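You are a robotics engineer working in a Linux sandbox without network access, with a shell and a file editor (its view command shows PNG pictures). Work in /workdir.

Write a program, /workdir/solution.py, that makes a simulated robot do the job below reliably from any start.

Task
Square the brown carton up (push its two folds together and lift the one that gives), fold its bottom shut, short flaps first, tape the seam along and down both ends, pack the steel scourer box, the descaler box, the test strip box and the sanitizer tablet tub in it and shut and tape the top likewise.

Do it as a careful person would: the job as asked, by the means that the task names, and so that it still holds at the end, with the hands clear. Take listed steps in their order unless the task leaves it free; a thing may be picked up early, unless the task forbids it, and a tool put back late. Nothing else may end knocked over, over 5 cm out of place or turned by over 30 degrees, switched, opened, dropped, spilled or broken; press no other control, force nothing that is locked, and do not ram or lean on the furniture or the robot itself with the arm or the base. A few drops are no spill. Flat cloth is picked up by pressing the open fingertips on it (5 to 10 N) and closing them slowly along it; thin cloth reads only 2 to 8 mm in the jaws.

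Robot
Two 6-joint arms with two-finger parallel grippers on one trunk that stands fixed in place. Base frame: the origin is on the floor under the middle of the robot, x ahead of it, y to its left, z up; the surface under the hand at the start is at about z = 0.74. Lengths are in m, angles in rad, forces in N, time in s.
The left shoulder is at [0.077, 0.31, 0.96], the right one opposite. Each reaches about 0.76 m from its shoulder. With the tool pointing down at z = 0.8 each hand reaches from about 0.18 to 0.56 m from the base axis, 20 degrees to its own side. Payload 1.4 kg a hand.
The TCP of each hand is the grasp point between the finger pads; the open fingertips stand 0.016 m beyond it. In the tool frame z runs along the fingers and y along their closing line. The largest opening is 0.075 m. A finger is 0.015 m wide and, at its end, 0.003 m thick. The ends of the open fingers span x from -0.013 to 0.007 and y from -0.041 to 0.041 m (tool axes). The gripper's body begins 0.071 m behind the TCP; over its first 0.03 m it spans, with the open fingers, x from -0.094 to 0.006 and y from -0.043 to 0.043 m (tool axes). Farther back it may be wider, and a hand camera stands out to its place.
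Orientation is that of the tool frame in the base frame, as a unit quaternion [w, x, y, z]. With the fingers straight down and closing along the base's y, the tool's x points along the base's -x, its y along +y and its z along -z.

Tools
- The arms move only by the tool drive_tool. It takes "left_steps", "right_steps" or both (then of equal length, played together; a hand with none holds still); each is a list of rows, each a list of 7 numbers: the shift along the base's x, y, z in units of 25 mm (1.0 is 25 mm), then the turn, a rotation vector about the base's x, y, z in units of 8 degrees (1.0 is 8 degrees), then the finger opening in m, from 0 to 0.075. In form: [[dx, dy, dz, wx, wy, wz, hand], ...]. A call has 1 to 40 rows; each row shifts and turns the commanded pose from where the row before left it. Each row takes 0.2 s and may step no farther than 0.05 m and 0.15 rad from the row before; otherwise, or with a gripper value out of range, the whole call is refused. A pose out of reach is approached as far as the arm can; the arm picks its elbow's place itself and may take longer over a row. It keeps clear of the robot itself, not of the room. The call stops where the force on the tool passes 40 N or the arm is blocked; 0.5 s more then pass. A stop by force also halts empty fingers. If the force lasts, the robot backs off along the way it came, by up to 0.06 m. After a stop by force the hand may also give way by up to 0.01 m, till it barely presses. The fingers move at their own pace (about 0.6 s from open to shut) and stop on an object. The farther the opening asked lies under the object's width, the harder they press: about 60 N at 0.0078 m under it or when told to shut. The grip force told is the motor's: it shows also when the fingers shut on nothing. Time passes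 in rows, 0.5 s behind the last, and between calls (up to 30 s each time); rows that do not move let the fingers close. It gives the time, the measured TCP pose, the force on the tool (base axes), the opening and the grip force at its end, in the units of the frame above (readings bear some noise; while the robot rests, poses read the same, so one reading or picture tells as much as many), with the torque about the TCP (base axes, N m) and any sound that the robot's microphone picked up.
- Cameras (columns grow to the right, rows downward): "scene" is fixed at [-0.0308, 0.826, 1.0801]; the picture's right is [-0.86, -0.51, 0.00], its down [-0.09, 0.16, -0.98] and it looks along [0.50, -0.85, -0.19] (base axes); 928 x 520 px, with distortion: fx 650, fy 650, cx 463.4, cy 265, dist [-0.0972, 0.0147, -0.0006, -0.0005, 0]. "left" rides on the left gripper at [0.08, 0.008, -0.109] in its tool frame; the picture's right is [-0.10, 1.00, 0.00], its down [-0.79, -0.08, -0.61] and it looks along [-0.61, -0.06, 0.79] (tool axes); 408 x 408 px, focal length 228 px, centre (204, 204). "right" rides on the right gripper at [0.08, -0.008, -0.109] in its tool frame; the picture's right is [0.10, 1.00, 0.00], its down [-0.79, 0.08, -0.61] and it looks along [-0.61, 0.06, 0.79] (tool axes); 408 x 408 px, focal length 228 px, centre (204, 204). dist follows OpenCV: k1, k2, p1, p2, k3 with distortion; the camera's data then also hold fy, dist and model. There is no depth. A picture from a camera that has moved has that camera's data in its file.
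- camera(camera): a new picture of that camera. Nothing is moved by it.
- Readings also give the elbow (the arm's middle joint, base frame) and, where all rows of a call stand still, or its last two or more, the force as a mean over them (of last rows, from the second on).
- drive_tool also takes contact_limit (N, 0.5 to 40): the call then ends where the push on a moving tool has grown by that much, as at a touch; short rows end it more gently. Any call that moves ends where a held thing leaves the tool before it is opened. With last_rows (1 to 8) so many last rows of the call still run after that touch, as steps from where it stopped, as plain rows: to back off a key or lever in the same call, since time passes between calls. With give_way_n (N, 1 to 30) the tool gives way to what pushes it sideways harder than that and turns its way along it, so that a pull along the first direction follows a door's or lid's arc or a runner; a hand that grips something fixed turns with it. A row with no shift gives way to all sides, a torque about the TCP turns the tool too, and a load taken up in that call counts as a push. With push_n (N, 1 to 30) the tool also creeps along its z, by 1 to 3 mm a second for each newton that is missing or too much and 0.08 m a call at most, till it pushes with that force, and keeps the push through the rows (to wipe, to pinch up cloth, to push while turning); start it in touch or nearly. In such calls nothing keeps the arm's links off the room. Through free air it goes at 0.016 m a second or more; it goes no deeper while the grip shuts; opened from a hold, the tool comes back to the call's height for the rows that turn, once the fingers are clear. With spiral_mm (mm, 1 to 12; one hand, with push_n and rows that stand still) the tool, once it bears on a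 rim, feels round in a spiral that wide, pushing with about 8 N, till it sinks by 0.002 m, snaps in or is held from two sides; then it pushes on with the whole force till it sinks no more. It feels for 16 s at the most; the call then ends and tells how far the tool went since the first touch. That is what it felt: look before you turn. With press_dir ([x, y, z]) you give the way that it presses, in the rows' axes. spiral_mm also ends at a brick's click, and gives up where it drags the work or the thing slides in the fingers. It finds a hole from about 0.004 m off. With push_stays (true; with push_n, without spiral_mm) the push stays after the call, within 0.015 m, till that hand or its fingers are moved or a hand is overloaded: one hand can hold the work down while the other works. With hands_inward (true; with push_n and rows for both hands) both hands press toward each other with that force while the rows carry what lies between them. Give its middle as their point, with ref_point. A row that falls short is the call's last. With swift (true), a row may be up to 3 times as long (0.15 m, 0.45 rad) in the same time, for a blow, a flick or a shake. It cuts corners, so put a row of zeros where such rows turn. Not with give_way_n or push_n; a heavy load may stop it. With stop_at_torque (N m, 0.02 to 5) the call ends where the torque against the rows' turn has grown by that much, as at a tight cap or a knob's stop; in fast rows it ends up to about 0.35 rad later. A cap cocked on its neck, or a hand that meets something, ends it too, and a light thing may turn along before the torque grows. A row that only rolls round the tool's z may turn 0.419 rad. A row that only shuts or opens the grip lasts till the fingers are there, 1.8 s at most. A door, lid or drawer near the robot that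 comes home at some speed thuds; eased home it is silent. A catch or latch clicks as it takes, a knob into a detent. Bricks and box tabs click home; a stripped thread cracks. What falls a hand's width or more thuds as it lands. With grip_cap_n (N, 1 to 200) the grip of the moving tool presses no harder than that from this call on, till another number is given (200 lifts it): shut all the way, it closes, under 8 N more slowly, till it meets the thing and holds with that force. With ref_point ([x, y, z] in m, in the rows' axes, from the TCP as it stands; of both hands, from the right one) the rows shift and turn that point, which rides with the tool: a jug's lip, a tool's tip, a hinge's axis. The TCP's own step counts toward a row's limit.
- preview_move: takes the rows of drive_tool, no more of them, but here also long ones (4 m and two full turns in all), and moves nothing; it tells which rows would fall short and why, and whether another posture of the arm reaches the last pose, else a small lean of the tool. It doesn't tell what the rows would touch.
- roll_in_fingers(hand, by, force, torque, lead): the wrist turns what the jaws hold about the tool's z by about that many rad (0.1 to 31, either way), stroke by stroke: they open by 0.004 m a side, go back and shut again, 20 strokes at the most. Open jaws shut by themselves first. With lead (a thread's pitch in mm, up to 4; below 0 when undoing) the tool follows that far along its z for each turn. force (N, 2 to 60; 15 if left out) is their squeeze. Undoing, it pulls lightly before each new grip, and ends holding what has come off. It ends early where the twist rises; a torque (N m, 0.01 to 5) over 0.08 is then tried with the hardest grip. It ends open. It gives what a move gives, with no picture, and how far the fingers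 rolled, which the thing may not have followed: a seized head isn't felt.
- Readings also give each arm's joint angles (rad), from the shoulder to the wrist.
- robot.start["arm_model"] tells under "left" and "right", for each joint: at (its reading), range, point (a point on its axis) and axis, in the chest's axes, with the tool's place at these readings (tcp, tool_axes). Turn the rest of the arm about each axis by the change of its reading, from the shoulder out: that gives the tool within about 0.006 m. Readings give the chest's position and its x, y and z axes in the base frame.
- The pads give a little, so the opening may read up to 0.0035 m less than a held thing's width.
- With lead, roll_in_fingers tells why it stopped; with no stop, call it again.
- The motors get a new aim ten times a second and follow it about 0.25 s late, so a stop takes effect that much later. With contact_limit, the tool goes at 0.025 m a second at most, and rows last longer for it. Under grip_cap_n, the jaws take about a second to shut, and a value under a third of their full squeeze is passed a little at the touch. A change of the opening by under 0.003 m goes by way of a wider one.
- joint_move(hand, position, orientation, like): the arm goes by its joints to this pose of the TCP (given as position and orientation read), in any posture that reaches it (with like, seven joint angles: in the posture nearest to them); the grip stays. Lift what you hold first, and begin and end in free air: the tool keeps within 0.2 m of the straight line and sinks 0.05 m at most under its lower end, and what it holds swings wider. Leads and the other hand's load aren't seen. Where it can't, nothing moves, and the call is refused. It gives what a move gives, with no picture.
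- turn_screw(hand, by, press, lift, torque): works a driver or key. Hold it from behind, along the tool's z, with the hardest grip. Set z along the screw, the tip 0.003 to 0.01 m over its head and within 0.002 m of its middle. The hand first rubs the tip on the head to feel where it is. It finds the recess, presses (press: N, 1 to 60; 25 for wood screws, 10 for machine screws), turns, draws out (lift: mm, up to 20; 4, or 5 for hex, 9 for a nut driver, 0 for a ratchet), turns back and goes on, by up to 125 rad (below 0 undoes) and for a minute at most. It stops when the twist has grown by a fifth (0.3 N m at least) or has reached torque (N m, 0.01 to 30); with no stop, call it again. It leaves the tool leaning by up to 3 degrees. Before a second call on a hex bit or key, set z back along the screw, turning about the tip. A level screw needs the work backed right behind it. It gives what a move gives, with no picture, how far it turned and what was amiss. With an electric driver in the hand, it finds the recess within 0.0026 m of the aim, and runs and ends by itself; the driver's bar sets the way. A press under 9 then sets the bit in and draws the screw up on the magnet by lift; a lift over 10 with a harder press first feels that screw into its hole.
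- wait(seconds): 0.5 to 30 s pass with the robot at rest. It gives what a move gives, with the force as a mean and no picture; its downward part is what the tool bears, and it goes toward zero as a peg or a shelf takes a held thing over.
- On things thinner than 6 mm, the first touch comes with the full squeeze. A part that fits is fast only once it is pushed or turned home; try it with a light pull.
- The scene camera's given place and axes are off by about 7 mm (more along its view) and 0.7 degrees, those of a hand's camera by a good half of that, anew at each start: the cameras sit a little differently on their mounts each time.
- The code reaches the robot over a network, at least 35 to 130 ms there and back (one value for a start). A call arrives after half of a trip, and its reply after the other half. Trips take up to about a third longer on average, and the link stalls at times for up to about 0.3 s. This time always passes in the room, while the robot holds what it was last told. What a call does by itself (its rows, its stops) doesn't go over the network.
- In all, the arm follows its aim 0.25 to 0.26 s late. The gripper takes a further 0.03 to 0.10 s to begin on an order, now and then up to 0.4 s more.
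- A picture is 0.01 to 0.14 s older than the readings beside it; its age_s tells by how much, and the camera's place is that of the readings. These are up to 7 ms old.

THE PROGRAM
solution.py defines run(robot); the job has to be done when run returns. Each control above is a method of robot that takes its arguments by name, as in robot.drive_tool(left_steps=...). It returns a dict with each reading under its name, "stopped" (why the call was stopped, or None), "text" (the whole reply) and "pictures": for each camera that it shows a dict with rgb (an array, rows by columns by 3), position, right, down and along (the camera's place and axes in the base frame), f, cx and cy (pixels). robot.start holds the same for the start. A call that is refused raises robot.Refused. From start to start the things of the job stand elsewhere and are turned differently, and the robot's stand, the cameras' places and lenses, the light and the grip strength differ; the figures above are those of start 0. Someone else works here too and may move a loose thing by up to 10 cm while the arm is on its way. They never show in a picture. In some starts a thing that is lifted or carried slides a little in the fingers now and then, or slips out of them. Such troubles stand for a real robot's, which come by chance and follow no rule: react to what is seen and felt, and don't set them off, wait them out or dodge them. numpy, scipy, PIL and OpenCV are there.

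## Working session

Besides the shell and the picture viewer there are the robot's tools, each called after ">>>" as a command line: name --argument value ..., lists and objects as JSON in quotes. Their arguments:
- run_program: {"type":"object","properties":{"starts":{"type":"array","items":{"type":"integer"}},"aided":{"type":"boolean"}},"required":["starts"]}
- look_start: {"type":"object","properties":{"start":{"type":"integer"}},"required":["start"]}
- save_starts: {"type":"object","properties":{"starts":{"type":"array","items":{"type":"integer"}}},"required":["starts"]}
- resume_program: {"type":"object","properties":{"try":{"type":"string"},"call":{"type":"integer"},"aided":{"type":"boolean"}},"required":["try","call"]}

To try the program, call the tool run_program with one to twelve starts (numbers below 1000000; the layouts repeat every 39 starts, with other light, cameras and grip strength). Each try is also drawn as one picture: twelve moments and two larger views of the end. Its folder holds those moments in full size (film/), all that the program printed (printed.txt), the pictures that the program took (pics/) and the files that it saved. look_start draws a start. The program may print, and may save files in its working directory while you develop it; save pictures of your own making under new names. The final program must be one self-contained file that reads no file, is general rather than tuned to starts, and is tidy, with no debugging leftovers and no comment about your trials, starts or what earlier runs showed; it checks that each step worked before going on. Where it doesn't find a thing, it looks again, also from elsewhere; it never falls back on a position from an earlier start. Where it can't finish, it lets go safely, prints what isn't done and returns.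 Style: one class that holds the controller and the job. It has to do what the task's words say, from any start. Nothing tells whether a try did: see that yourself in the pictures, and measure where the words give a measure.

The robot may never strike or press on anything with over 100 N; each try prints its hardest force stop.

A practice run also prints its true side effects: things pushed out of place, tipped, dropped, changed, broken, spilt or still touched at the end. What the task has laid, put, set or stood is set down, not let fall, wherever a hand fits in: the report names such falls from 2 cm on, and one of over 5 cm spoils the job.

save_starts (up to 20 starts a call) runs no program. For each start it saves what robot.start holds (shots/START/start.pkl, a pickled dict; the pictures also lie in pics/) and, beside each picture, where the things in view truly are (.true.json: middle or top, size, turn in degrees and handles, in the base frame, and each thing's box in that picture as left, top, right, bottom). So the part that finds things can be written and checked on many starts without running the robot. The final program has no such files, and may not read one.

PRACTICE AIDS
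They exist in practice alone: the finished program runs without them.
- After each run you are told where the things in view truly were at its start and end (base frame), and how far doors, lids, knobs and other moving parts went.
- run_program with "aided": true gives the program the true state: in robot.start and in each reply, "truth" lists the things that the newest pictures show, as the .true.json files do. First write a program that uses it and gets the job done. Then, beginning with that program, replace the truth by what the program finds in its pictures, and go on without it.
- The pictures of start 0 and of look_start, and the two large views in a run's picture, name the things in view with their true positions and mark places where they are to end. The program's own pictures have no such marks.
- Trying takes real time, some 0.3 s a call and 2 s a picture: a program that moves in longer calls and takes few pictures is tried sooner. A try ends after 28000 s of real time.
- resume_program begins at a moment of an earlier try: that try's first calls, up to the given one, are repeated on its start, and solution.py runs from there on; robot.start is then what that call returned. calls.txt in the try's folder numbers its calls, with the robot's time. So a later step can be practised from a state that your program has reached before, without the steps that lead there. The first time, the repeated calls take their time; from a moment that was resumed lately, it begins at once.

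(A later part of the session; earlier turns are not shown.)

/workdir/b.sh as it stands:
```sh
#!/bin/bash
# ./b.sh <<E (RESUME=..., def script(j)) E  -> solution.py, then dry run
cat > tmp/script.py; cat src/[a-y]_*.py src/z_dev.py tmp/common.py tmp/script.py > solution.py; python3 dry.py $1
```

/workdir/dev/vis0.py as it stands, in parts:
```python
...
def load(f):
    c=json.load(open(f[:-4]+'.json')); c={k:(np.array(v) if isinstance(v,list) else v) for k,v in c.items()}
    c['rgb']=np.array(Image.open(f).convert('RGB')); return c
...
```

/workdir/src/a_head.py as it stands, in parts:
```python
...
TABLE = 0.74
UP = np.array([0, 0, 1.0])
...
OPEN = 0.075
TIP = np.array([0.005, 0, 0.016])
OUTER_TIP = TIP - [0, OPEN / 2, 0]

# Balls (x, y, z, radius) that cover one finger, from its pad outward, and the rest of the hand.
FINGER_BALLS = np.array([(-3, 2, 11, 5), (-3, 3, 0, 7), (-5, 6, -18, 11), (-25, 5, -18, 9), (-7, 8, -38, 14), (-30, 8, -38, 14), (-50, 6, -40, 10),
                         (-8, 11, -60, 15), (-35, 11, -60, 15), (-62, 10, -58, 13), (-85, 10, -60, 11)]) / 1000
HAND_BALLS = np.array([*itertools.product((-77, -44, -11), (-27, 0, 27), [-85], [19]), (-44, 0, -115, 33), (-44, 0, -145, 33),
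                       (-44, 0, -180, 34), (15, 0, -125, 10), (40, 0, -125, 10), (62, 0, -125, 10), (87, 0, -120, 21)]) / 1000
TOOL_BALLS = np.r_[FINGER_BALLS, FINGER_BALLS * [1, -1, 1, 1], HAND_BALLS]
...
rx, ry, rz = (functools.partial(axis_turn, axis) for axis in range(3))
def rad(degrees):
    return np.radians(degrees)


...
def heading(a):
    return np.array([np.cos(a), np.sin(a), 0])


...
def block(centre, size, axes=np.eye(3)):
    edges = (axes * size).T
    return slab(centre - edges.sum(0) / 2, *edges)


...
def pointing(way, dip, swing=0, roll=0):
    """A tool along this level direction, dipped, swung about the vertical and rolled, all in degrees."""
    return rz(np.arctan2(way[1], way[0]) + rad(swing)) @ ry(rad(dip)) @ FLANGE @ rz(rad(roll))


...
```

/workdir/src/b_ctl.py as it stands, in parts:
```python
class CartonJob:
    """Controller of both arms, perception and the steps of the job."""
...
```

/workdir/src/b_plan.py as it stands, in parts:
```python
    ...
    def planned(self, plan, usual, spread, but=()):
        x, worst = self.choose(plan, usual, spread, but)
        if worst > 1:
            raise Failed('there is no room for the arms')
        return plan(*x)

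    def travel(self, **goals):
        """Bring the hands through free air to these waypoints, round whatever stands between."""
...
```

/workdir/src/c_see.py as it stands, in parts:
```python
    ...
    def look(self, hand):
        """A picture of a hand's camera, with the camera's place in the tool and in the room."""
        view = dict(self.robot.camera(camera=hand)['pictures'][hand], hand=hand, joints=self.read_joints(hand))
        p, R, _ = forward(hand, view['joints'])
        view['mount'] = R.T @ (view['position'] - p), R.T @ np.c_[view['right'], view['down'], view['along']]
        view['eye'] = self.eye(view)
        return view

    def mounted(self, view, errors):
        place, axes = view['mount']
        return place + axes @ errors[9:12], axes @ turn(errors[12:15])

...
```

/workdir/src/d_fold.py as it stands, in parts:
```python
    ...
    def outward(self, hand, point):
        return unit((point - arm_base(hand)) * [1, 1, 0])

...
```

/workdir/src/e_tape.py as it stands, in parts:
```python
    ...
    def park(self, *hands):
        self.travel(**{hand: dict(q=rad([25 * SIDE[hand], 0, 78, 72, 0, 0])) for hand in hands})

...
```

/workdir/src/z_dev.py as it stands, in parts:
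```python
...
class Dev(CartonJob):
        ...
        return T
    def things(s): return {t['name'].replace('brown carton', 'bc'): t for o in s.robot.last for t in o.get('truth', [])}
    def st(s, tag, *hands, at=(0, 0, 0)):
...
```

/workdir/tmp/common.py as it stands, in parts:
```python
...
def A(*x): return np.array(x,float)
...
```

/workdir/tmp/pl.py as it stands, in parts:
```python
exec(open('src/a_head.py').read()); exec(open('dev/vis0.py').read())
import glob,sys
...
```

```bash
cd /workdir && python3 - <<'E'
s=open('src/a_head.py').read()
s=s.replace('''OUTER_TIP = TIP - [0, OPEN / 2, 0]
''','''OUTER_TIP = TIP - [0, OPEN / 2, 0]
CAMERA = np.array([0.08, 0, -0.109])

# Views of the flat carton that tell most about each arm's errors: distance, dip, swing and roll.
SURVEY = {'right': ((0.44, 55, -40, 40), (0.34, 40, -50, -60), (0.34, 70, -10, 50), (0.38, 45, 30, 80), (0.42, 40, 45, 10)),
          'left': ((0.44, 45, -20, -80), (0.42, 40, 25, -70), (0.26, 45, 20, 30), (0.42, 40, -40, 30), (0.44, 55, -55, 40))}
''')
open('src/a_head.py','w').write(s)
s=open('src/c_see.py').read()
s=s.replace('''    def mounted(self''','''    def look_at(self, hand, target, *angle):
        """Bring the camera to about this distance, dip, swing and roll, with the target in the part of its picture that is free."""
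        def plan(distance, *lean):
            R = pointing(self.outward(hand, target), *lean) @ ry(rad(15))
            return {hand: [dict(p=target, R=R, at=CAMERA + distance * ry(rad(-15))[:, 2], w=OPEN, spare=0.04)]}

        self.travel(**{hand: self.planned(plan, angle, (0.04, 10, 12, 25))[hand][0]})
        return self.look(hand)

    def mounted(self''')
open('src/c_see.py','w').write(s)
s=open('src/z_dev.py').read()
s=s.replace('''    def things(s)''','''    def look(s, hand):
        if s.dry: return dict(hand=hand)
        v = CartonJob.look(s, hand); T = {t['name'].replace('brown carton', 'bc'): t for t in s.robot.last[-1].get('truth', [])}
        pickle.dump(dict(v, truth=T, carton=dict(s.carton), errors=s.errors, aim=dict(s.aim), tag=sys._getframe(2).f_code.co_name), open('view_%03d.pkl' % s.robot.n, 'wb')); return v
    def things(s)''')
open('src/z_dev.py','w').write(s)
E
./b.sh 8 <<'E'
RESUME=None
def script(j):
    L=pickle.load(open('/workdir/tmp/lay.pkl','rb')); T=[L[s] for s in range(39) if np.allclose(pickle.load(open(f'/workdir/shots/{s}/start.pkl','rb'))['left_position'],j.reply['left_position'],atol=.0012)][0]
    c=A(*T['m'][:2],TABLE); u=heading(rad(T['yaw']))
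    j.obstacles['unseen']=[block([.5,0,TABLE],[1,2,.12])]
    j.park('left','right')
    for h in ('right','left'):
        for k,a in enumerate(SURVEY[h]): j.look_at(h,c if k else A(.41,-.2,TABLE),*a)
        if h=='right': j.look_at(h,c+.29*u,.3,70,0,0)
        else: j.look_at(h,A(.47,c[1]+.29,TABLE),.45,65,-20,-60)
        j.park(h)
    j.look_at('left',c+.06*UP,.45,40,-30,0); j.look_at('right',c+.06*UP,.45,40,45,0)
E
for s in 0 5 29 22; do python3 dry.py $s | tail -1; done
```

```text
  plan look_at 0.44 55 -40 40 | 0.00 0.0s 
  plan look_at 0.34 40 -50 -60 | 0.00 0.0s 
  plan look_at 0.34 70 -10 50 | 0.00 0.0s 
  plan look_at 0.38 45 30 80 | 0.00 0.0s 
  plan look_at 0.42 40 45 10 | 0.00 0.0s 
  plan look_at 0.3 70 0 0 | 0.00 0.0s 
  plan look_at 0.44 45 -20 -80 | 0.00 0.0s 
  plan look_at 0.42 40 25 -70 | 0.00 0.0s 
  plan look_at 0.265 42.9 18.5 28.5 | 0.01 0.0s 
  plan look_at 0.42 40 -40 30 | 0.00 0.0s 
  plan look_at 0.439 54.1 -54.3 43 | 0.00 0.0s 
  plan look_at 0.442 60.5 -16.5 -64.3 | 0.02 0.0s 
  plan look_at 0.45 40 -30 0 | 0.00 0.0s 
  plan look_at 0.408 41.7 38.9 -10.6 | 0.07 0.0s 
dry ok 17 calls 75 s {'left': (np.float64(0.16), 13, array([ -7.,  24.,  69.,  79., -25., -20.])), 'right': (np.float64(0.15), 16, array([-35., -20., 112.,  79.,  33., -89.]))}
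dry ok 17 calls 66 s {'left': (np.float64(0.16), 13, array([ -0.,  20.,  74.,  79., -25., -18.])), 'right': (np.float64(0.16), 16, array([-24.,   3.,  89.,  79.,  35., -82.]))}
dry ok 17 calls 67 s {'left': (np.float64(0.16), 13, array([ 18.,  13.,  83.,  79., -25., -14.])), 'right': (np.float64(0.16), 16, array([ -6.,   8.,  84.,  79.,  35., -79.]))}
dry ok 17 calls 66 s {'left': (np.float64(0.16), 13, array([ -3.,  22.,  72.,  79., -25., -19.])), 'right': (np.float64(0.16), 16, array([-27.,   4.,  89.,  79.,  35., -81.]))}
dry ok 17 calls 75 s {'left': (np.float64(0.16), 13, array([  6.,  17.,  78.,  79., -25., -16.])), 'right': (np.float64(0.14), 16, array([ -4., -31., 119.,  80.,  26., -80.]))}
```

>>> run_program --starts '[0,5,10,13,14,22,25,29,32,37]' --aided true

```text
start 0: the program ran to its end; ended at 69 s after 31 calls; force stops 0; side effects: none; picture: runs/056_start0/film.png
truly, at the start (base frame, m): brown carton middle [0.491, -0.115, 0.742], turned -90.0 degrees; steel scourer box middle [0.343, 0.089, 0.762], turned -90.0 degrees; brown carton inside top [0.441, -0.114, 0.828], turned -90.0 degrees; descaler box middle [0.61, 0.111, 0.758], turned -96.0 degrees; test strip box middle [0.467, 0.094, 0.753], turned -38.0 degrees; sanitizer tablet tub middle [0.708, 0.07, 0.762], turned 6.0 degrees; brown carton front bottom flap middle [0.392, -0.114, 0.742], turned to 0.0 degrees (shut 90.0, open 0.0); brown carton left bottom flap middle [0.396, -0.079, 0.749], turned to 0.0 degrees (shut 90.0, open 0.0); brown carton back bottom flap middle [0.391, -0.284, 0.752], turned to 0.0 degrees (shut 90.0, open 0.0); brown carton left wall middle [0.491, -0.079, 0.749], turned to 2.0 degrees (shut 90.0, open 0.0); brown carton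 right bottom flap middle [0.395, -0.319, 0.745], turned to -0.0 degrees (shut 90.0, open 0.0); brown carton back wall middle [0.49, -0.284, 0.752], turned to 178.0 degrees (shut 90.0, open 0.0); blue tea towel middle [0.482, 0.352, 0.764], its own corners [[0.42, 0.448, 0.742], [0.438, 0.317, 0.741], [0.462, 0.25, 0.742], [0.618, 0.431, 0.742]], 27% lying open; brown carton left top flap middle [0.586, -0.08, 0.749], turned to 0.0 degrees (shut 90.0, open 0.0); brown carton front top flap middle [0.589, -0.115, 0.742], turned to 0.0 degrees (shut 90.0, open 0.0); brown carton back top flap middle [0.589, -0.285, 0.752], turned to 0.0 degrees (shut 90.0, open 0.0)
truly, at the end (base frame, m): brown carton middle [0.491, -0.115, 0.742], turned -90.0 degrees; steel scourer box middle [0.343, 0.089, 0.762], turned -90.0 degrees; brown carton inside top [0.441, -0.114, 0.828], turned -90.0 degrees; descaler box middle [0.61, 0.111, 0.758], turned -96.0 degrees; test strip box middle [0.467, 0.094, 0.753], turned -38.0 degrees; sanitizer tablet tub middle [0.708, 0.07, 0.762], turned 6.0 degrees; brown carton right bottom flap middle [0.395, -0.319, 0.745], turned to -0.0 degrees (shut 90.0, open 0.0); brown carton back bottom flap middle [0.391, -0.284, 0.752], turned to 0.0 degrees (shut 90.0, open 0.0); brown carton left wall middle [0.491, -0.079, 0.749], turned to 2.0 degrees (shut 90.0, open 0.0); brown carton left bottom flap middle [0.396, -0.079, 0.749], turned to 0.0 degrees (shut 90.0, open 0.0); brown carton back wall middle [0.49, -0.284, 0.752], turned to 178.0 degrees (shut 90.0, open 0.0); brown carton front bottom flap middle [0.392, -0.114, 0.742], turned to 0.0 degrees (shut 90.0, open 0.0); brown carton left top flap middle [0.586, -0.08, 0.749], turned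 to 0.0 degrees (shut 90.0, open 0.0); red tape gun middle [0.527, -0.47, 0.769], turned -9.0 degrees; brown carton front top flap middle [0.589, -0.115, 0.742], turned to 0.0 degrees (shut 90.0, open 0.0); brown carton back top flap middle [0.589, -0.285, 0.752], turned to 0.0 degrees (shut 90.0, open 0.0)
truly, parts that move: brown carton front bottom flap turns from 90 (shut) to 0 (open) degrees: 0 at the start, 0 to 0 on the way, 0 at the end; brown carton left bottom flap turns from 90 (shut) to 0 (open) degrees: 0 at the start, 0 to 0 on the way, 0 at the end; brown carton back bottom flap turns from 90 (shut) to 0 (open) degrees: 0 at the start, 0 to 0 on the way, 0 at the end; brown carton left wall turns from 90 (shut) to 0 (open) degrees: 2 at the start, 2 to 2 on the way, 2 at the end; brown carton right bottom flap turns from 90 (shut) to 0 (open) degrees: -0 at the start, -0 to -0 on the way, -0 at the end; brown carton back wall turns from 90 (shut) to 0 (open) degrees: 178 at the start, 178 to 178 on the way, 178 at the end; brown carton left top flap turns from 90 (shut) to 0 (open) degrees: 0 at the start, 0 to 0 on the way, 0 at the end; brown carton front top flap turns from 90 (shut) to 0 (open) degrees: 0 at the start, 0 to 0 on the way, 0 at the end
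  plan look_at 0.44 55 -40 40 | 0.00 0.0s 
  plan look_at 0.339 39.9 -49.1 -59.2 | 0.00 0.0s 
  plan look_at 0.34 70 -10 50 | 0.00 0.0s 
  plan look_at 0.38 45 30 80 | 0.00 0.0s 
  plan look_at 0.42 40 45 10 | 0.00 0.0s 
  plan look_at 0.3 69.2 4.49e-08 -9.36e-08 | 0.00 0.0s 
  plan look_at 0.44 45 -20 -80 | 0.00 0.0s 
  plan look_at 0.42 40 25 -70 | 0.00 0.0s 
  plan look_at 0.273 41.6 16.3 25.7 | 0.00 0.1s 
  plan look_at 0.42 40 -40 30 | 0.00 0.0s 
  plan look_at 0.439 53.4 -53.7 45.4 | 0.00 0.0s 
  plan look_at 0.442 61 -16.9 -63.7 | 0.02 0.1s 
  plan look_at 0.45 40 -30 0 | 0.00 0.0s 
  plan look_at 0.443 39.2 42.7 -4.69 | 0.01 0.0s

start 5: the program ran to its end; ended at 70 s after 31 calls; force stops 0; side effects: none; picture: runs/056_start5/film.png
truly, at the start (base frame, m): brown carton middle [0.492, 0.012, 0.742], turned -111.0 degrees; steel scourer box middle [0.35, 0.253, 0.762], turned -80.0 degrees; brown carton inside top [0.446, 0.03, 0.828], turned -111.0 degrees; descaler box middle [0.56, 0.266, 0.758], turned 30.0 degrees; test strip box middle [0.441, 0.224, 0.753], turned -99.0 degrees; sanitizer tablet tub middle [0.748, 0.148, 0.762], turned 171.0 degrees; brown carton back bottom flap middle [0.338, -0.11, 0.752], turned to 0.0 degrees (shut 90.0, open 0.0); brown carton right bottom flap middle [0.328, -0.144, 0.745], turned to -0.0 degrees (shut 90.0, open 0.0); brown carton front bottom flap middle [0.4, 0.048, 0.742], turned to 0.0 degrees (shut 90.0, open 0.0); brown carton left bottom flap middle [0.416, 0.079, 0.749], turned to 0.0 degrees (shut 90.0, open 0.0); brown carton back wall middle [0.43, -0.146, 0.752], turned to 178.0 degrees (shut 90.0, open 0.0); brown carton left wall middle [0.505, 0.045, 0.749],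 turned to 2.0 degrees (shut 90.0, open 0.0); brown carton back top flap middle [0.522, -0.182, 0.752], turned to 0.0 degrees (shut 90.0, open 0.0); blue tea towel middle [0.482, 0.452, 0.764], its own corners [[0.42, 0.548, 0.742], [0.437, 0.417, 0.741], [0.462, 0.351, 0.742], [0.618, 0.532, 0.742]], 27% lying open; brown carton front top flap middle [0.584, -0.024, 0.742], turned to 0.0 degrees (shut 90.0, open 0.0); brown carton left top flap middle [0.593, 0.01, 0.749], turned to 0.0 degrees (shut 90.0, open 0.0)
truly, at the end (base frame, m): brown carton middle [0.492, 0.012, 0.742], turned -111.0 degrees; steel scourer box middle [0.35, 0.253, 0.762], turned -80.0 degrees; brown carton inside top [0.446, 0.03, 0.828], turned -111.0 degrees; descaler box middle [0.56, 0.266, 0.758], turned 30.0 degrees; test strip box middle [0.441, 0.224, 0.753], turned -99.0 degrees; sanitizer tablet tub middle [0.748, 0.148, 0.762], turned 171.0 degrees; brown carton left bottom flap middle [0.416, 0.079, 0.749], turned to 0.0 degrees (shut 90.0, open 0.0); brown carton front bottom flap middle [0.4, 0.048, 0.742], turned to 0.0 degrees (shut 90.0, open 0.0); brown carton back wall middle [0.43, -0.146, 0.752], turned to 178.0 degrees (shut 90.0, open 0.0); red tape gun middle [0.492, -0.394, 0.769], turned 0.0 degrees; brown carton back top flap middle [0.522, -0.182, 0.752], turned to 0.0 degrees (shut 90.0, open 0.0); brown carton left wall middle [0.505, 0.045, 0.749], turned to 2.0 degrees (shut 90.0, open 0.0); brown carton right bottom flap middle [0.328, -0.144, 0.745], turned to -0.0 degrees (shut 90.0, open 0.0); brown carton back bottom flap middle [0.338, -0.11, 0.752], turned to 0.0 degrees (shut 90.0, open 0.0); brown carton left top flap middle [0.593, 0.01, 0.749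], turned to 0.0 degrees (shut 90.0, open 0.0); brown carton front top flap middle [0.584, -0.024, 0.742], turned to 0.0 degrees (shut 90.0, open 0.0)
truly, parts that move: brown carton back bottom flap turns from 90 (shut) to 0 (open) degrees: 0 at the start, 0 to 0 on the way, 0 at the end; brown carton right bottom flap turns from 90 (shut) to 0 (open) degrees: -0 at the start, -0 to -0 on the way, -0 at the end; brown carton front bottom flap turns from 90 (shut) to 0 (open) degrees: 0 at the start, 0 to 0 on the way, 0 at the end; brown carton left bottom flap turns from 90 (shut) to 0 (open) degrees: 0 at the start, 0 to 0 on the way, 0 at the end; brown carton back wall turns from 90 (shut) to 0 (open) degrees: 178 at the start, 178 to 178 on the way, 178 at the end; brown carton left wall turns from 90 (shut) to 0 (open) degrees: 2 at the start, 2 to 2 on the way, 2 at the end; brown carton back top flap turns from 90 (shut) to 0 (open) degrees: 0 at the start, 0 to 0 on the way, 0 at the end; brown carton front top flap turns from 90 (shut) to 0 (open) degrees: 0 at the start, 0 to 0 on the way, 0 at the end
  plan look_at 0.44 55 -40 40 | 0.00 0.0s 
  plan look_at 0.338 39.8 -48.1 -58.4 | 0.00 0.1s 
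  plan look_at 0.34 70 -10 50 | 0.00 0.0s 
  plan look_at 0.38 45 30 80 | 0.00 0.0s 
  plan look_at 0.42 40 45 10 | 0.00 0.0s 
  plan look_at 0.3 70 0 0 | 0.00 0.0s 
  plan look_at 0.44 45 -20 -80 | 0.00 0.0s 
  plan look_at 0.42 40 25 -70 | 0.00 0.0s 
  plan look_at 0.262 45.2 20 29.3 | 0.01 0.0s 
  plan look_at 0.42 40 -40 30 | 0.00 0.0s 
  plan look_at 0.44 55 -55 40 | 0.00 0.0s 
  plan look_at 0.441 61.6 -17.2 -62.7 | 0.02 0.1s 
  plan look_at 0.45 40 -30 0 | 0.00 0.0s 
  plan look_at 0.445 39.3 43.1 -3.81 | 0.01 0.0s

start 10: the program ran to its end; ended at 75 s after 31 calls; force stops 0; side effects: none; picture: runs/056_start10/film.png
truly, at the start (base frame, m): steel scourer box middle [0.28, 0.074, 0.762], turned -42.0 degrees; brown carton inside top [0.328, -0.188, 0.828], turned -77.0 degrees; descaler box middle [0.653, 0.035, 0.758], turned -126.0 degrees; test strip box middle [0.389, 0.056, 0.753], turned 65.0 degrees; sanitizer tablet tub middle [0.534, 0.005, 0.762], turned 95.0 degrees; brown carton left bottom flap middle [0.276, -0.164, 0.749], turned to 0.0 degrees (shut 90.0, open 0.0); brown carton left wall middle [0.368, -0.142, 0.749], turned to 2.0 degrees (shut 90.0, open 0.0); brown carton front bottom flap middle [0.28, -0.199, 0.742], turned to 0.0 degrees (shut 90.0, open 0.0); blue tea towel middle [0.382, 0.302, 0.764], its own corners [[0.32, 0.398, 0.742], [0.338, 0.267, 0.741], [0.362, 0.2, 0.742], [0.518, 0.381, 0.742]], 27% lying open; brown carton back wall middle [0.415, -0.342, 0.752], turned to 178.0 degrees (shut 90.0, open 0.0); brown carton back bottom flap middle [0.318, -0.364, 0.752], turned to 0.0 degrees (shut 90.0, open 0.0); brown carton left top flap middle [0.461, -0.121, 0.749], turned to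 0.0 degrees (shut 90.0, open 0.0); brown carton front top flap middle [0.473, -0.154, 0.742], turned to 0.0 degrees (shut 90.0, open 0.0); brown carton back top flap middle [0.511, -0.319, 0.752], turned to 0.0 degrees (shut 90.0, open 0.0); red tape gun middle [0.424, -0.525, 0.769], turned 8.0 degrees; carton leaflet middle [0.723, -0.259, 0.873], turned -93.0 degrees
truly, at the end (base frame, m): steel scourer box middle [0.28, 0.074, 0.762], turned -42.0 degrees; brown carton inside top [0.328, -0.188, 0.828], turned -77.0 degrees; descaler box middle [0.653, 0.035, 0.758], turned -126.0 degrees; test strip box middle [0.389, 0.056, 0.753], turned 65.0 degrees; sanitizer tablet tub middle [0.534, 0.005, 0.762], turned 95.0 degrees; brown carton back bottom flap middle [0.318, -0.364, 0.752], turned to 0.0 degrees (shut 90.0, open 0.0); brown carton back wall middle [0.415, -0.342, 0.752], turned to 178.0 degrees (shut 90.0, open 0.0); brown carton left wall middle [0.368, -0.142, 0.749], turned to 2.0 degrees (shut 90.0, open 0.0); brown carton left top flap middle [0.461, -0.121, 0.749], turned to 0.0 degrees (shut 90.0, open 0.0); brown carton front bottom flap middle [0.28, -0.199, 0.742], turned to 0.0 degrees (shut 90.0, open 0.0); brown carton front top flap middle [0.473, -0.154, 0.742], turned to 0.0 degrees (shut 90.0, open 0.0); brown carton left bottom flap middle [0.276, -0.164, 0.749], turned to 0.0 degrees (shut 90.0, open 0.0); red tape gun middle [0.424, -0.525, 0.769], turned 8.0 degrees; brown carton back top flap middle [0.511, -0.319, 0.752], turned to 0.0 degrees (shut 90.0, open 0.0); blue tea towel middle [0.382, 0.302, 0.764], its own corners [[0.32, 0.398, 0.742], [0.338, 0.267, 0.741], [0.362, 0.2, 0.742], [0.518, 0.381, 0.742]], 27% lying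 open
truly, parts that move: brown carton left bottom flap turns from 90 (shut) to 0 (open) degrees: 0 at the start, 0 to 0 on the way, 0 at the end; brown carton left wall turns from 90 (shut) to 0 (open) degrees: 2 at the start, 2 to 2 on the way, 2 at the end; brown carton front bottom flap turns from 90 (shut) to 0 (open) degrees: 0 at the start, 0 to 0 on the way, 0 at the end; brown carton back wall turns from 90 (shut) to 0 (open) degrees: 178 at the start, 178 to 178 on the way, 178 at the end; brown carton back bottom flap turns from 90 (shut) to 0 (open) degrees: 0 at the start, 0 to 0 on the way, 0 at the end; brown carton left top flap turns from 90 (shut) to 0 (open) degrees: 0 at the start, 0 to 0 on the way, 0 at the end; brown carton front top flap turns from 90 (shut) to 0 (open) degrees: 0 at the start, 0 to 0 on the way, 0 at the end; brown carton back top flap turns from 90 (shut) to 0 (open) degrees: 0 at the start, 0 to 0 on the way, 0 at the end
  plan look_at 0.44 55 -40 40 | 0.00 0.0s 
  plan look_at 0.34 40 -50 -60 | 0.00 0.0s 
  plan look_at 0.34 70 -10 50 | 0.00 0.0s 
  plan look_at 0.38 45 30 80 | 0.00 0.0s 
  plan look_at 0.42 40 45 10 | 0.00 0.0s 
  plan look_at 0.3 69.4 1.14e-16 -2.64e-17 | 0.00 0.0s 
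  plan look_at 0.44 45 -20 -80 | 0.00 0.0s 
  plan look_at 0.42 40 25 -70 | 0.00 0.0s 
  plan look_at 0.267 41.6 17.7 28 | 0.01 0.1s 
  plan look_at 0.42 40 -40 30 | 0.00 0.0s 
  plan look_at 0.438 53.7 -53.9 44.5 | 0.00 0.0s 
  plan look_at 0.442 60.4 -16.4 -64.5 | 0.02 0.1s 
  plan look_at 0.45 40 -30 0 | 0.00 0.0s 
  plan look_at 0.41 41.5 39 -10.4 | 0.07 0.0s

start 13: the program ran to its end; ended at 74 s after 31 calls; force stops 0; side effects: none; picture: runs/056_start13/film.png
truly, at the start (base frame, m): steel scourer box middle [0.348, 0.128, 0.762], turned -85.0 degrees; brown carton inside top [0.305, -0.199, 0.828], turned -74.0 degrees; descaler box middle [0.537, 0.026, 0.758], turned -72.0 degrees; test strip box middle [0.356, 0.026, 0.753], turned 152.0 degrees; sanitizer tablet tub middle [0.712, 0.075, 0.762], turned 91.0 degrees; brown carton left wall middle [0.343, -0.151, 0.749], turned to 2.0 degrees (shut 90.0, open 0.0); brown carton left bottom flap middle [0.252, -0.177, 0.749], turned to 0.0 degrees (shut 90.0, open 0.0); brown carton front bottom flap middle [0.258, -0.212, 0.742], turned to 0.0 degrees (shut 90.0, open 0.0); brown carton left top flap middle [0.435, -0.125, 0.749], turned to 0.0 degrees (shut 90.0, open 0.0); brown carton front top flap middle [0.448, -0.158, 0.742], turned to 0.0 degrees (shut 90.0, open 0.0); brown carton back wall middle [0.4, -0.348, 0.752], turned to 178.0 degrees (shut 90.0, open 0.0); blue tea towel middle [0.432, 0.302, 0.764], its own corners [[0.37, 0.398, 0.742], [0.388, 0.267, 0.741], [0.412, 0.2, 0.742], [0.568, 0.381, 0.742]], 27% lying open; brown carton back bottom flap middle [0.305, -0.376, 0.752], turned to 0.0 degrees (shut 90.0, open 0.0); brown carton back top flap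 middle [0.495, -0.321, 0.752], turned to 0.0 degrees (shut 90.0, open 0.0); carton leaflet middle [0.737, -0.195, 0.873], turned -82.0 degrees; red tape gun middle [0.521, -0.521, 0.769], turned -8.0 degrees
truly, at the end (base frame, m): steel scourer box middle [0.348, 0.128, 0.762], turned -85.0 degrees; brown carton inside top [0.305, -0.199, 0.828], turned -74.0 degrees; descaler box middle [0.537, 0.026, 0.758], turned -72.0 degrees; test strip box middle [0.356, 0.026, 0.753], turned 152.0 degrees; sanitizer tablet tub middle [0.712, 0.075, 0.762], turned 91.0 degrees; brown carton back bottom flap middle [0.305, -0.376, 0.752], turned to 0.0 degrees (shut 90.0, open 0.0); brown carton left top flap middle [0.435, -0.125, 0.749], turned to 0.0 degrees (shut 90.0, open 0.0); brown carton back wall middle [0.4, -0.348, 0.752], turned to 178.0 degrees (shut 90.0, open 0.0); brown carton left wall middle [0.343, -0.151, 0.749], turned to 2.0 degrees (shut 90.0, open 0.0); brown carton front bottom flap middle [0.258, -0.212, 0.742], turned to 0.0 degrees (shut 90.0, open 0.0); brown carton front top flap middle [0.448, -0.158, 0.742], turned to 0.0 degrees (shut 90.0, open 0.0); brown carton left bottom flap middle [0.252, -0.177, 0.749], turned to 0.0 degrees (shut 90.0, open 0.0); brown carton back top flap middle [0.495, -0.321, 0.752], turned to 0.0 degrees (shut 90.0, open 0.0); red tape gun middle [0.521, -0.521, 0.769], turned -8.0 degrees; carton leaflet middle [0.737, -0.195, 0.873], turned -82.0 degrees
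truly, parts that move: brown carton left wall turns from 90 (shut) to 0 (open) degrees: 2 at the start, 2 to 2 on the way, 2 at the end; brown carton left bottom flap turns from 90 (shut) to 0 (open) degrees: 0 at the start, 0 to 0 on the way, 0 at the end; brown carton front bottom flap turns from 90 (shut) to 0 (open) degrees: 0 at the start, 0 to 0 on the way, 0 at the end; brown carton left top flap turns from 90 (shut) to 0 (open) degrees: 0 at the start, 0 to 0 on the way, 0 at the end; brown carton front top flap turns from 90 (shut) to 0 (open) degrees: 0 at the start, 0 to 0 on the way, 0 at the end; brown carton back wall turns from 90 (shut) to 0 (open) degrees: 178 at the start, 178 to 178 on the way, 178 at the end; brown carton back bottom flap turns from 90 (shut) to 0 (open) degrees: 0 at the start, 0 to 0 on the way, 0 at the end; brown carton back top flap turns from 90 (shut) to 0 (open) degrees: 0 at the start, 0 to 0 on the way, 0 at the end
  plan look_at 0.44 55 -40 40 | 0.00 0.0s 
  plan look_at 0.34 40 -50 -60 | 0.00 0.0s 
  plan look_at 0.34 70 -10 50 | 0.00 0.0s 
  plan look_at 0.38 45 30 80 | 0.00 0.0s 
  plan look_at 0.42 40 45 10 | 0.00 0.0s 
  plan look_at 0.3 69.6 2.23e-08 0 | 0.00 0.0s 
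  plan look_at 0.44 45 -20 -80 | 0.00 0.0s 
  plan look_at 0.42 40 25 -70 | 0.00 0.0s 
  plan look_at 0.266 41.9 17.8 28.2 | 0.03 0.1s 
  plan look_at 0.42 40 -40 30 | 0.00 0.0s 
  plan look_at 0.438 53.8 -54 44 | 0.00 0.0s 
  plan look_at 0.442 60.3 -16.3 -64.6 | 0.02 0.0s 
  plan look_at 0.45 40 -30 0 | 0.00 0.0s 
  plan look_at 0.4 43.1 38.5 -9.79 | 0.09 0.0s

start 14: the program ran to its end; ended at 73 s after 31 calls; force stops 0; side effects: none; picture: runs/056_start14/film.png
truly, at the start (base frame, m): brown carton middle [0.339, -0.202, 0.742], turned -112.0 degrees; steel scourer box middle [0.206, 0.098, 0.762], turned 92.0 degrees; brown carton inside top [0.293, -0.184, 0.828], turned -112.0 degrees; descaler box middle [0.538, -0.008, 0.758], turned -128.0 degrees; test strip box middle [0.297, 0.118, 0.753], turned 84.0 degrees; sanitizer tablet tub middle [0.308, -0.002, 0.762], turned -3.0 degrees; brown carton left wall middle [0.352, -0.17, 0.749], turned to 2.0 degrees (shut 90.0, open 0.0); brown carton back wall middle [0.276, -0.36, 0.752], turned to 178.0 degrees (shut 90.0, open 0.0); brown carton front bottom flap middle [0.247, -0.166, 0.742], turned to 0.0 degrees (shut 90.0, open 0.0); brown carton left bottom flap middle [0.264, -0.135, 0.749], turned to 0.0 degrees (shut 90.0, open 0.0); brown carton back bottom flap middle [0.184, -0.324, 0.752], turned to 0.0 degrees (shut 90.0, open 0.0); brown carton front top flap middle [0.431, -0.239, 0.742], turned to 0.0 degrees (shut 90.0, open 0.0); brown carton left top flap middle [0.44, -0.205, 0.749], turned to 0.0 degrees (shut 90.0, open 0.0); brown carton back top flap middle [0.368, -0.397, 0.752], turned to 0.0 degrees (shut 90.0, open 0.0); blue tea towel middle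 [0.332, 0.302, 0.764], its own corners [[0.27, 0.398, 0.742], [0.288, 0.267, 0.741], [0.312, 0.2, 0.742], [0.468, 0.381, 0.742]], 27% lying open; red tape gun middle [0.384, -0.525, 0.769], turned -7.0 degrees
truly, at the end (base frame, m): brown carton middle [0.339, -0.202, 0.742], turned -112.0 degrees; steel scourer box middle [0.206, 0.098, 0.762], turned 92.0 degrees; brown carton inside top [0.293, -0.184, 0.828], turned -112.0 degrees; descaler box middle [0.538, -0.008, 0.758], turned -128.0 degrees; test strip box middle [0.297, 0.118, 0.753], turned 84.0 degrees; sanitizer tablet tub middle [0.308, -0.002, 0.762], turned -3.0 degrees; brown carton back bottom flap middle [0.184, -0.324, 0.752], turned to 0.0 degrees (shut 90.0, open 0.0); brown carton back wall middle [0.276, -0.36, 0.752], turned to 178.0 degrees (shut 90.0, open 0.0); brown carton left bottom flap middle [0.264, -0.135, 0.749], turned to 0.0 degrees (shut 90.0, open 0.0); brown carton left wall middle [0.352, -0.17, 0.749], turned to 2.0 degrees (shut 90.0, open 0.0); brown carton back top flap middle [0.368, -0.397, 0.752], turned to 0.0 degrees (shut 90.0, open 0.0); brown carton front bottom flap middle [0.247, -0.166, 0.742], turned to 0.0 degrees (shut 90.0, open 0.0); brown carton left top flap middle [0.44, -0.205, 0.749], turned to 0.0 degrees (shut 90.0, open 0.0); brown carton front top flap middle [0.431, -0.239, 0.742], turned to 0.0 degrees (shut 90.0, open 0.0); red tape gun middle [0.384, -0.525, 0.769], turned -7.0 degrees
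truly, parts that move: brown carton left wall turns from 90 (shut) to 0 (open) degrees: 2 at the start, 2 to 2 on the way, 2 at the end; brown carton back wall turns from 90 (shut) to 0 (open) degrees: 178 at the start, 178 to 178 on the way, 178 at the end; brown carton front bottom flap turns from 90 (shut) to 0 (open) degrees: 0 at the start, 0 to 0 on the way, 0 at the end; brown carton left bottom flap turns from 90 (shut) to 0 (open) degrees: 0 at the start, 0 to 0 on the way, 0 at the end; brown carton back bottom flap turns from 90 (shut) to 0 (open) degrees: 0 at the start, 0 to 0 on the way, 0 at the end; brown carton front top flap turns from 90 (shut) to 0 (open) degrees: 0 at the start, 0 to 0 on the way, 0 at the end; brown carton left top flap turns from 90 (shut) to 0 (open) degrees: 0 at the start, 0 to 0 on the way, 0 at the end; brown carton back top flap turns from 90 (shut) to 0 (open) degrees: 0 at the start, 0 to 0 on the way, 0 at the end
  plan look_at 0.44 55 -40 40 | 0.00 0.0s 
  plan look_at 0.34 40 -50 -60 | 0.00 0.0s 
  plan look_at 0.34 70 -10 50 | 0.00 0.0s 
  plan look_at 0.382 45.8 31.7 76.6 | 0.01 0.0s 
  plan look_at 0.389 42.3 43.4 8.61 | 0.06 0.0s 
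  plan look_at 0.3 70 0 0 | 0.00 0.0s 
  plan look_at 0.44 45 -20 -80 | 0.00 0.0s 
  plan look_at 0.42 40 25 -70 | 0.00 0.0s 
  plan look_at 0.262 45.2 16.8 19.8 | 0.05 0.0s 
  plan look_at 0.42 40 -40 30 | 0.00 0.0s 
  plan look_at 0.439 54.5 -54.6 41.8 | 0.00 0.0s 
  plan look_at 0.443 60.1 -16.2 -64.9 | 0.02 0.0s 
  plan look_at 0.45 40 -30 0 | 0.00 0.0s 
  plan look_at 0.37 49.9 33.8 -14.4 | 0.20 0.1s

start 22: the program ran to its end; ended at 76 s after 31 calls; force stops 0; side effects: none; picture: runs/056_start22/film.png
truly, at the start (base frame, m): brown carton middle [0.269, -0.073, 0.742], turned -77.0 degrees; steel scourer box middle [0.2, 0.161, 0.762], turned -106.0 degrees; brown carton inside top [0.221, -0.084, 0.828], turned -77.0 degrees; descaler box middle [0.452, 0.145, 0.758], turned -146.0 degrees; test strip box middle [0.351, 0.233, 0.753], turned -98.0 degrees; sanitizer tablet tub middle [0.549, 0.141, 0.762], turned 12.0 degrees; brown carton left wall middle [0.261, -0.039, 0.749], turned to 2.0 degrees (shut 90.0, open 0.0); brown carton left bottom flap middle [0.169, -0.06, 0.749], turned to 0.0 degrees (shut 90.0, open 0.0); brown carton left top flap middle [0.354, -0.018, 0.749], turned to 0.0 degrees (shut 90.0, open 0.0); brown carton front bottom flap middle [0.173, -0.095, 0.742], turned to 0.0 degrees (shut 90.0, open 0.0); brown carton front top flap middle [0.366, -0.051, 0.742], turned to 0.0 degrees (shut 90.0, open 0.0); blue tea towel middle [0.332, 0.402, 0.764], its own corners [[0.27, 0.498, 0.742], [0.287, 0.367, 0.741], [0.312, 0.301, 0.742], [0.468, 0.482, 0.742]], 27% lying open; brown carton back wall middle [0.307, -0.239, 0.752], turned to 178.0 degrees (shut 90.0, open 0.0); brown carton back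 bottom flap middle [0.21, -0.261, 0.752], turned to 0.0 degrees (shut 90.0, open 0.0); brown carton back top flap middle [0.403, -0.217, 0.752], turned to 0.0 degrees (shut 90.0, open 0.0); cream linen tray middle [0.6, 0.425, 0.755], turned -90.0 degrees
truly, at the end (base frame, m): steel scourer box middle [0.2, 0.161, 0.762], turned -106.0 degrees; brown carton inside top [0.221, -0.084, 0.828], turned -77.0 degrees; descaler box middle [0.452, 0.145, 0.758], turned -146.0 degrees; test strip box middle [0.351, 0.233, 0.753], turned -98.0 degrees; sanitizer tablet tub middle [0.549, 0.141, 0.762], turned 12.0 degrees; brown carton back bottom flap middle [0.21, -0.261, 0.752], turned to 0.0 degrees (shut 90.0, open 0.0); brown carton back wall middle [0.307, -0.239, 0.752], turned to 178.0 degrees (shut 90.0, open 0.0); brown carton left top flap middle [0.354, -0.018, 0.749], turned to 0.0 degrees (shut 90.0, open 0.0); brown carton left wall middle [0.261, -0.039, 0.749], turned to 2.0 degrees (shut 90.0, open 0.0); red tape gun middle [0.359, -0.423, 0.769], turned 6.0 degrees; brown carton back top flap middle [0.403, -0.217, 0.752], turned to 0.0 degrees (shut 90.0, open 0.0); brown carton front top flap middle [0.366, -0.051, 0.742], turned to 0.0 degrees (shut 90.0, open 0.0); brown carton front bottom flap middle [0.173, -0.095, 0.742], turned to 0.0 degrees (shut 90.0, open 0.0); brown carton left bottom flap middle [0.169, -0.06, 0.749], turned to 0.0 degrees (shut 90.0, open 0.0); blue tea towel middle [0.332, 0.402, 0.764], its own corners [[0.27, 0.498, 0.742], [0.287, 0.367, 0.741], [0.312, 0.301, 0.742], [0.468, 0.482, 0.742]], 27% lying open
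truly, parts that move: brown carton left wall turns from 90 (shut) to 0 (open) degrees: 2 at the start, 2 to 2 on the way, 2 at the end; brown carton left bottom flap turns from 90 (shut) to 0 (open) degrees: 0 at the start, 0 to 0 on the way, 0 at the end; brown carton left top flap turns from 90 (shut) to 0 (open) degrees: 0 at the start, 0 to 0 on the way, 0 at the end; brown carton front bottom flap turns from 90 (shut) to 0 (open) degrees: 0 at the start, 0 to 0 on the way, 0 at the end; brown carton front top flap turns from 90 (shut) to 0 (open) degrees: 0 at the start, 0 to 0 on the way, 0 at the end; brown carton back wall turns from 90 (shut) to 0 (open) degrees: 178 at the start, 178 to 178 on the way, 178 at the end; brown carton back bottom flap turns from 90 (shut) to 0 (open) degrees: 0 at the start, 0 to 0 on the way, 0 at the end; brown carton back top flap turns from 90 (shut) to 0 (open) degrees: 0 at the start, 0 to 0 on the way, 0 at the end
  plan look_at 0.44 55 -40 40 | 0.00 0.0s 
  plan look_at 0.363 45.6 -50 -50.2 | 0.07 0.0s 
  plan look_at 0.34 70 -10 50 | 0.00 0.0s 
  plan look_at 0.38 44.5 31.2 78.8 | 0.01 0.0s 
  plan look_at 0.401 41.3 43.5 7.76 | 0.03 0.0s 
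  plan look_at 0.3 70 0 0 | 0.00 0.0s 
  plan look_at 0.44 45 -20 -80 | 0.00 0.0s 
  plan look_at 0.42 40 25 -70 | 0.00 0.0s 
  plan look_at 0.259 49.2 19.9 14.2 | 0.07 0.0s 
  plan look_at 0.42 40 -40 30 | 0.00 0.0s 
  plan look_at 0.44 55 -55 40 | 0.00 0.0s 
  plan look_at 0.442 61.3 -17 -63.2 | 0.02 0.0s 
  plan look_at 0.45 40 -30 0 | 0.00 0.0s 
  plan look_at 0.375 46.9 36.8 -10.4 | 0.14 0.0s

start 25: the program ran to its end; ended at 79 s after 31 calls; force stops 0; side effects: none; picture: runs/056_start25/film.png
truly, at the start (base frame, m): brown carton middle [0.306, -0.004, 0.742], turned -81.0 degrees; steel scourer box middle [0.275, 0.208, 0.762], turned 102.0 degrees; brown carton inside top [0.257, -0.011, 0.828], turned -81.0 degrees; descaler box middle [0.639, 0.211, 0.758], turned 98.0 degrees; test strip box middle [0.369, 0.237, 0.753], turned -56.0 degrees; sanitizer tablet tub middle [0.5, 0.185, 0.762], turned -10.0 degrees; brown carton left wall middle [0.301, 0.031, 0.749], turned to 2.0 degrees (shut 90.0, open 0.0); brown carton left bottom flap middle [0.207, 0.016, 0.749], turned to 0.0 degrees (shut 90.0, open 0.0); brown carton front bottom flap middle [0.209, -0.019, 0.742], turned to 0.0 degrees (shut 90.0, open 0.0); blue tea towel middle [0.382, 0.452, 0.764], its own corners [[0.32, 0.548, 0.742], [0.338, 0.417, 0.741], [0.362, 0.35, 0.742], [0.518, 0.531, 0.742]], 27% lying open; brown carton back wall middle [0.333, -0.171, 0.752], turned to 178.0 degrees (shut 90.0, open 0.0); brown carton back bottom flap middle [0.235, -0.187, 0.752], turned to 0.0 degrees (shut 90.0, open 0.0); brown carton left top flap middle [0.394, 0.046, 0.749], turned to 0.0 degrees (shut 90.0, open 0.0); brown carton front top flap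 middle [0.404, 0.012, 0.742], turned to 0.0 degrees (shut 90.0, open 0.0); brown carton back top flap middle [0.431, -0.156, 0.752], turned to 0.0 degrees (shut 90.0, open 0.0); red tape gun middle [0.413, -0.382, 0.769], turned -3.0 degrees
truly, at the end (base frame, m): steel scourer box middle [0.275, 0.208, 0.762], turned 102.0 degrees; brown carton inside top [0.257, -0.011, 0.828], turned -81.0 degrees; descaler box middle [0.639, 0.211, 0.758], turned 98.0 degrees; test strip box middle [0.369, 0.237, 0.753], turned -56.0 degrees; sanitizer tablet tub middle [0.5, 0.185, 0.762], turned -10.0 degrees; brown carton back bottom flap middle [0.235, -0.187, 0.752], turned to 0.0 degrees (shut 90.0, open 0.0); brown carton back wall middle [0.333, -0.171, 0.752], turned to 178.0 degrees (shut 90.0, open 0.0); brown carton left wall middle [0.301, 0.031, 0.749], turned to 2.0 degrees (shut 90.0, open 0.0); brown carton left top flap middle [0.394, 0.046, 0.749], turned to 0.0 degrees (shut 90.0, open 0.0); red tape gun middle [0.413, -0.382, 0.769], turned -3.0 degrees; brown carton left bottom flap middle [0.207, 0.016, 0.749], turned to 0.0 degrees (shut 90.0, open 0.0); brown carton back top flap middle [0.431, -0.156, 0.752], turned to 0.0 degrees (shut 90.0, open 0.0); brown carton front top flap middle [0.404, 0.012, 0.742], turned to 0.0 degrees (shut 90.0, open 0.0); brown carton front bottom flap middle [0.209, -0.019, 0.742], turned to 0.0 degrees (shut 90.0, open 0.0); blue tea towel middle [0.382, 0.452, 0.764], its own corners [[0.32, 0.548, 0.742], [0.338, 0.417, 0.741], [0.362, 0.35, 0.742], [0.518, 0.531, 0.742]], 27% lying open
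truly, parts that move: brown carton left wall turns from 90 (shut) to 0 (open) degrees: 2 at the start, 2 to 2 on the way, 2 at the end; brown carton left bottom flap turns from 90 (shut) to 0 (open) degrees: 0 at the start, 0 to 0 on the way, 0 at the end; brown carton front bottom flap turns from 90 (shut) to 0 (open) degrees: 0 at the start, 0 to 0 on the way, 0 at the end; brown carton back wall turns from 90 (shut) to 0 (open) degrees: 178 at the start, 178 to 178 on the way, 178 at the end; brown carton back bottom flap turns from 90 (shut) to 0 (open) degrees: 0 at the start, 0 to 0 on the way, 0 at the end; brown carton left top flap turns from 90 (shut) to 0 (open) degrees: 0 at the start, 0 to 0 on the way, 0 at the end; brown carton front top flap turns from 90 (shut) to 0 (open) degrees: 0 at the start, 0 to 0 on the way, 0 at the end; brown carton back top flap turns from 90 (shut) to 0 (open) degrees: 0 at the start, 0 to 0 on the way, 0 at the end
  plan look_at 0.44 55 -40 40 | 0.00 0.0s 
  plan look_at 0.34 45.5 -52.7 -49.3 | 0.04 0.1s 
  plan look_at 0.34 70 -10 50 | 0.00 0.0s 
  plan look_at 0.38 45 30 80 | 0.00 0.0s 
  plan look_at 0.42 40 45 10 | 0.00 0.0s 
  plan look_at 0.3 70 0 0 | 0.00 0.0s 
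  plan look_at 0.44 45 -20 -80 | 0.00 0.0s 
  plan look_at 0.42 40 25 -70 | 0.00 0.0s 
  plan look_at 0.259 46.2 20 26.1 | 0.02 0.1s 
  plan look_at 0.42 40 -40 30 | 0.00 0.0s 
  plan look_at 0.44 55 -55 40 | 0.00 0.0s 
  plan look_at 0.441 61.5 -17.2 -62.8 | 0.02 0.0s 
  plan look_at 0.45 40 -30 0 | 0.00 0.0s 
  plan look_at 0.409 41.6 38.9 -10.5 | 0.07 0.0s

start 29: the program ran to its end; ended at 68 s after 31 calls; force stops 0; side effects: none; picture: runs/056_start29/film.png
truly, at the start (base frame, m): steel scourer box middle [0.348, 0.096, 0.762], turned 107.0 degrees; brown carton inside top [0.505, -0.121, 0.828], turned -124.0 degrees; descaler box middle [0.575, 0.098, 0.758], turned -128.0 degrees; test strip box middle [0.471, 0.094, 0.753], turned -123.0 degrees; sanitizer tablet tub middle [0.709, 0.046, 0.762], turned -125.0 degrees; brown carton back bottom flap middle [0.37, -0.235, 0.752], turned to 0.0 degrees (shut 90.0, open 0.0); brown carton right bottom flap middle [0.353, -0.266, 0.745], turned to -0.0 degrees (shut 90.0, open 0.0); brown carton back wall middle [0.452, -0.29, 0.752], turned to 178.0 degrees (shut 90.0, open 0.0); brown carton front bottom flap middle [0.464, -0.094, 0.742], turned to 0.0 degrees (shut 90.0, open 0.0); brown carton left bottom flap middle [0.487, -0.067, 0.749], turned to 0.0 degrees (shut 90.0, open 0.0); blue tea towel middle [0.482, 0.352, 0.764], its own corners [[0.42, 0.448, 0.742], [0.438, 0.317, 0.741], [0.462, 0.25, 0.742], [0.618, 0.431, 0.742]], 27% lying open; brown carton left wall middle [0.566, -0.12, 0.749], turned to 2.0 degrees (shut 90.0, open 0.0); brown carton back top flap middle [0.534, -0.345, 0.752], turned to 0.0 degrees (shut 90.0, open 0.0); brown carton front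 top flap middle [0.629, -0.204, 0.742], turned to 0.0 degrees (shut 90.0, open 0.0); brown carton left top flap middle [0.645, -0.172, 0.749], turned to 0.0 degrees (shut 90.0, open 0.0)
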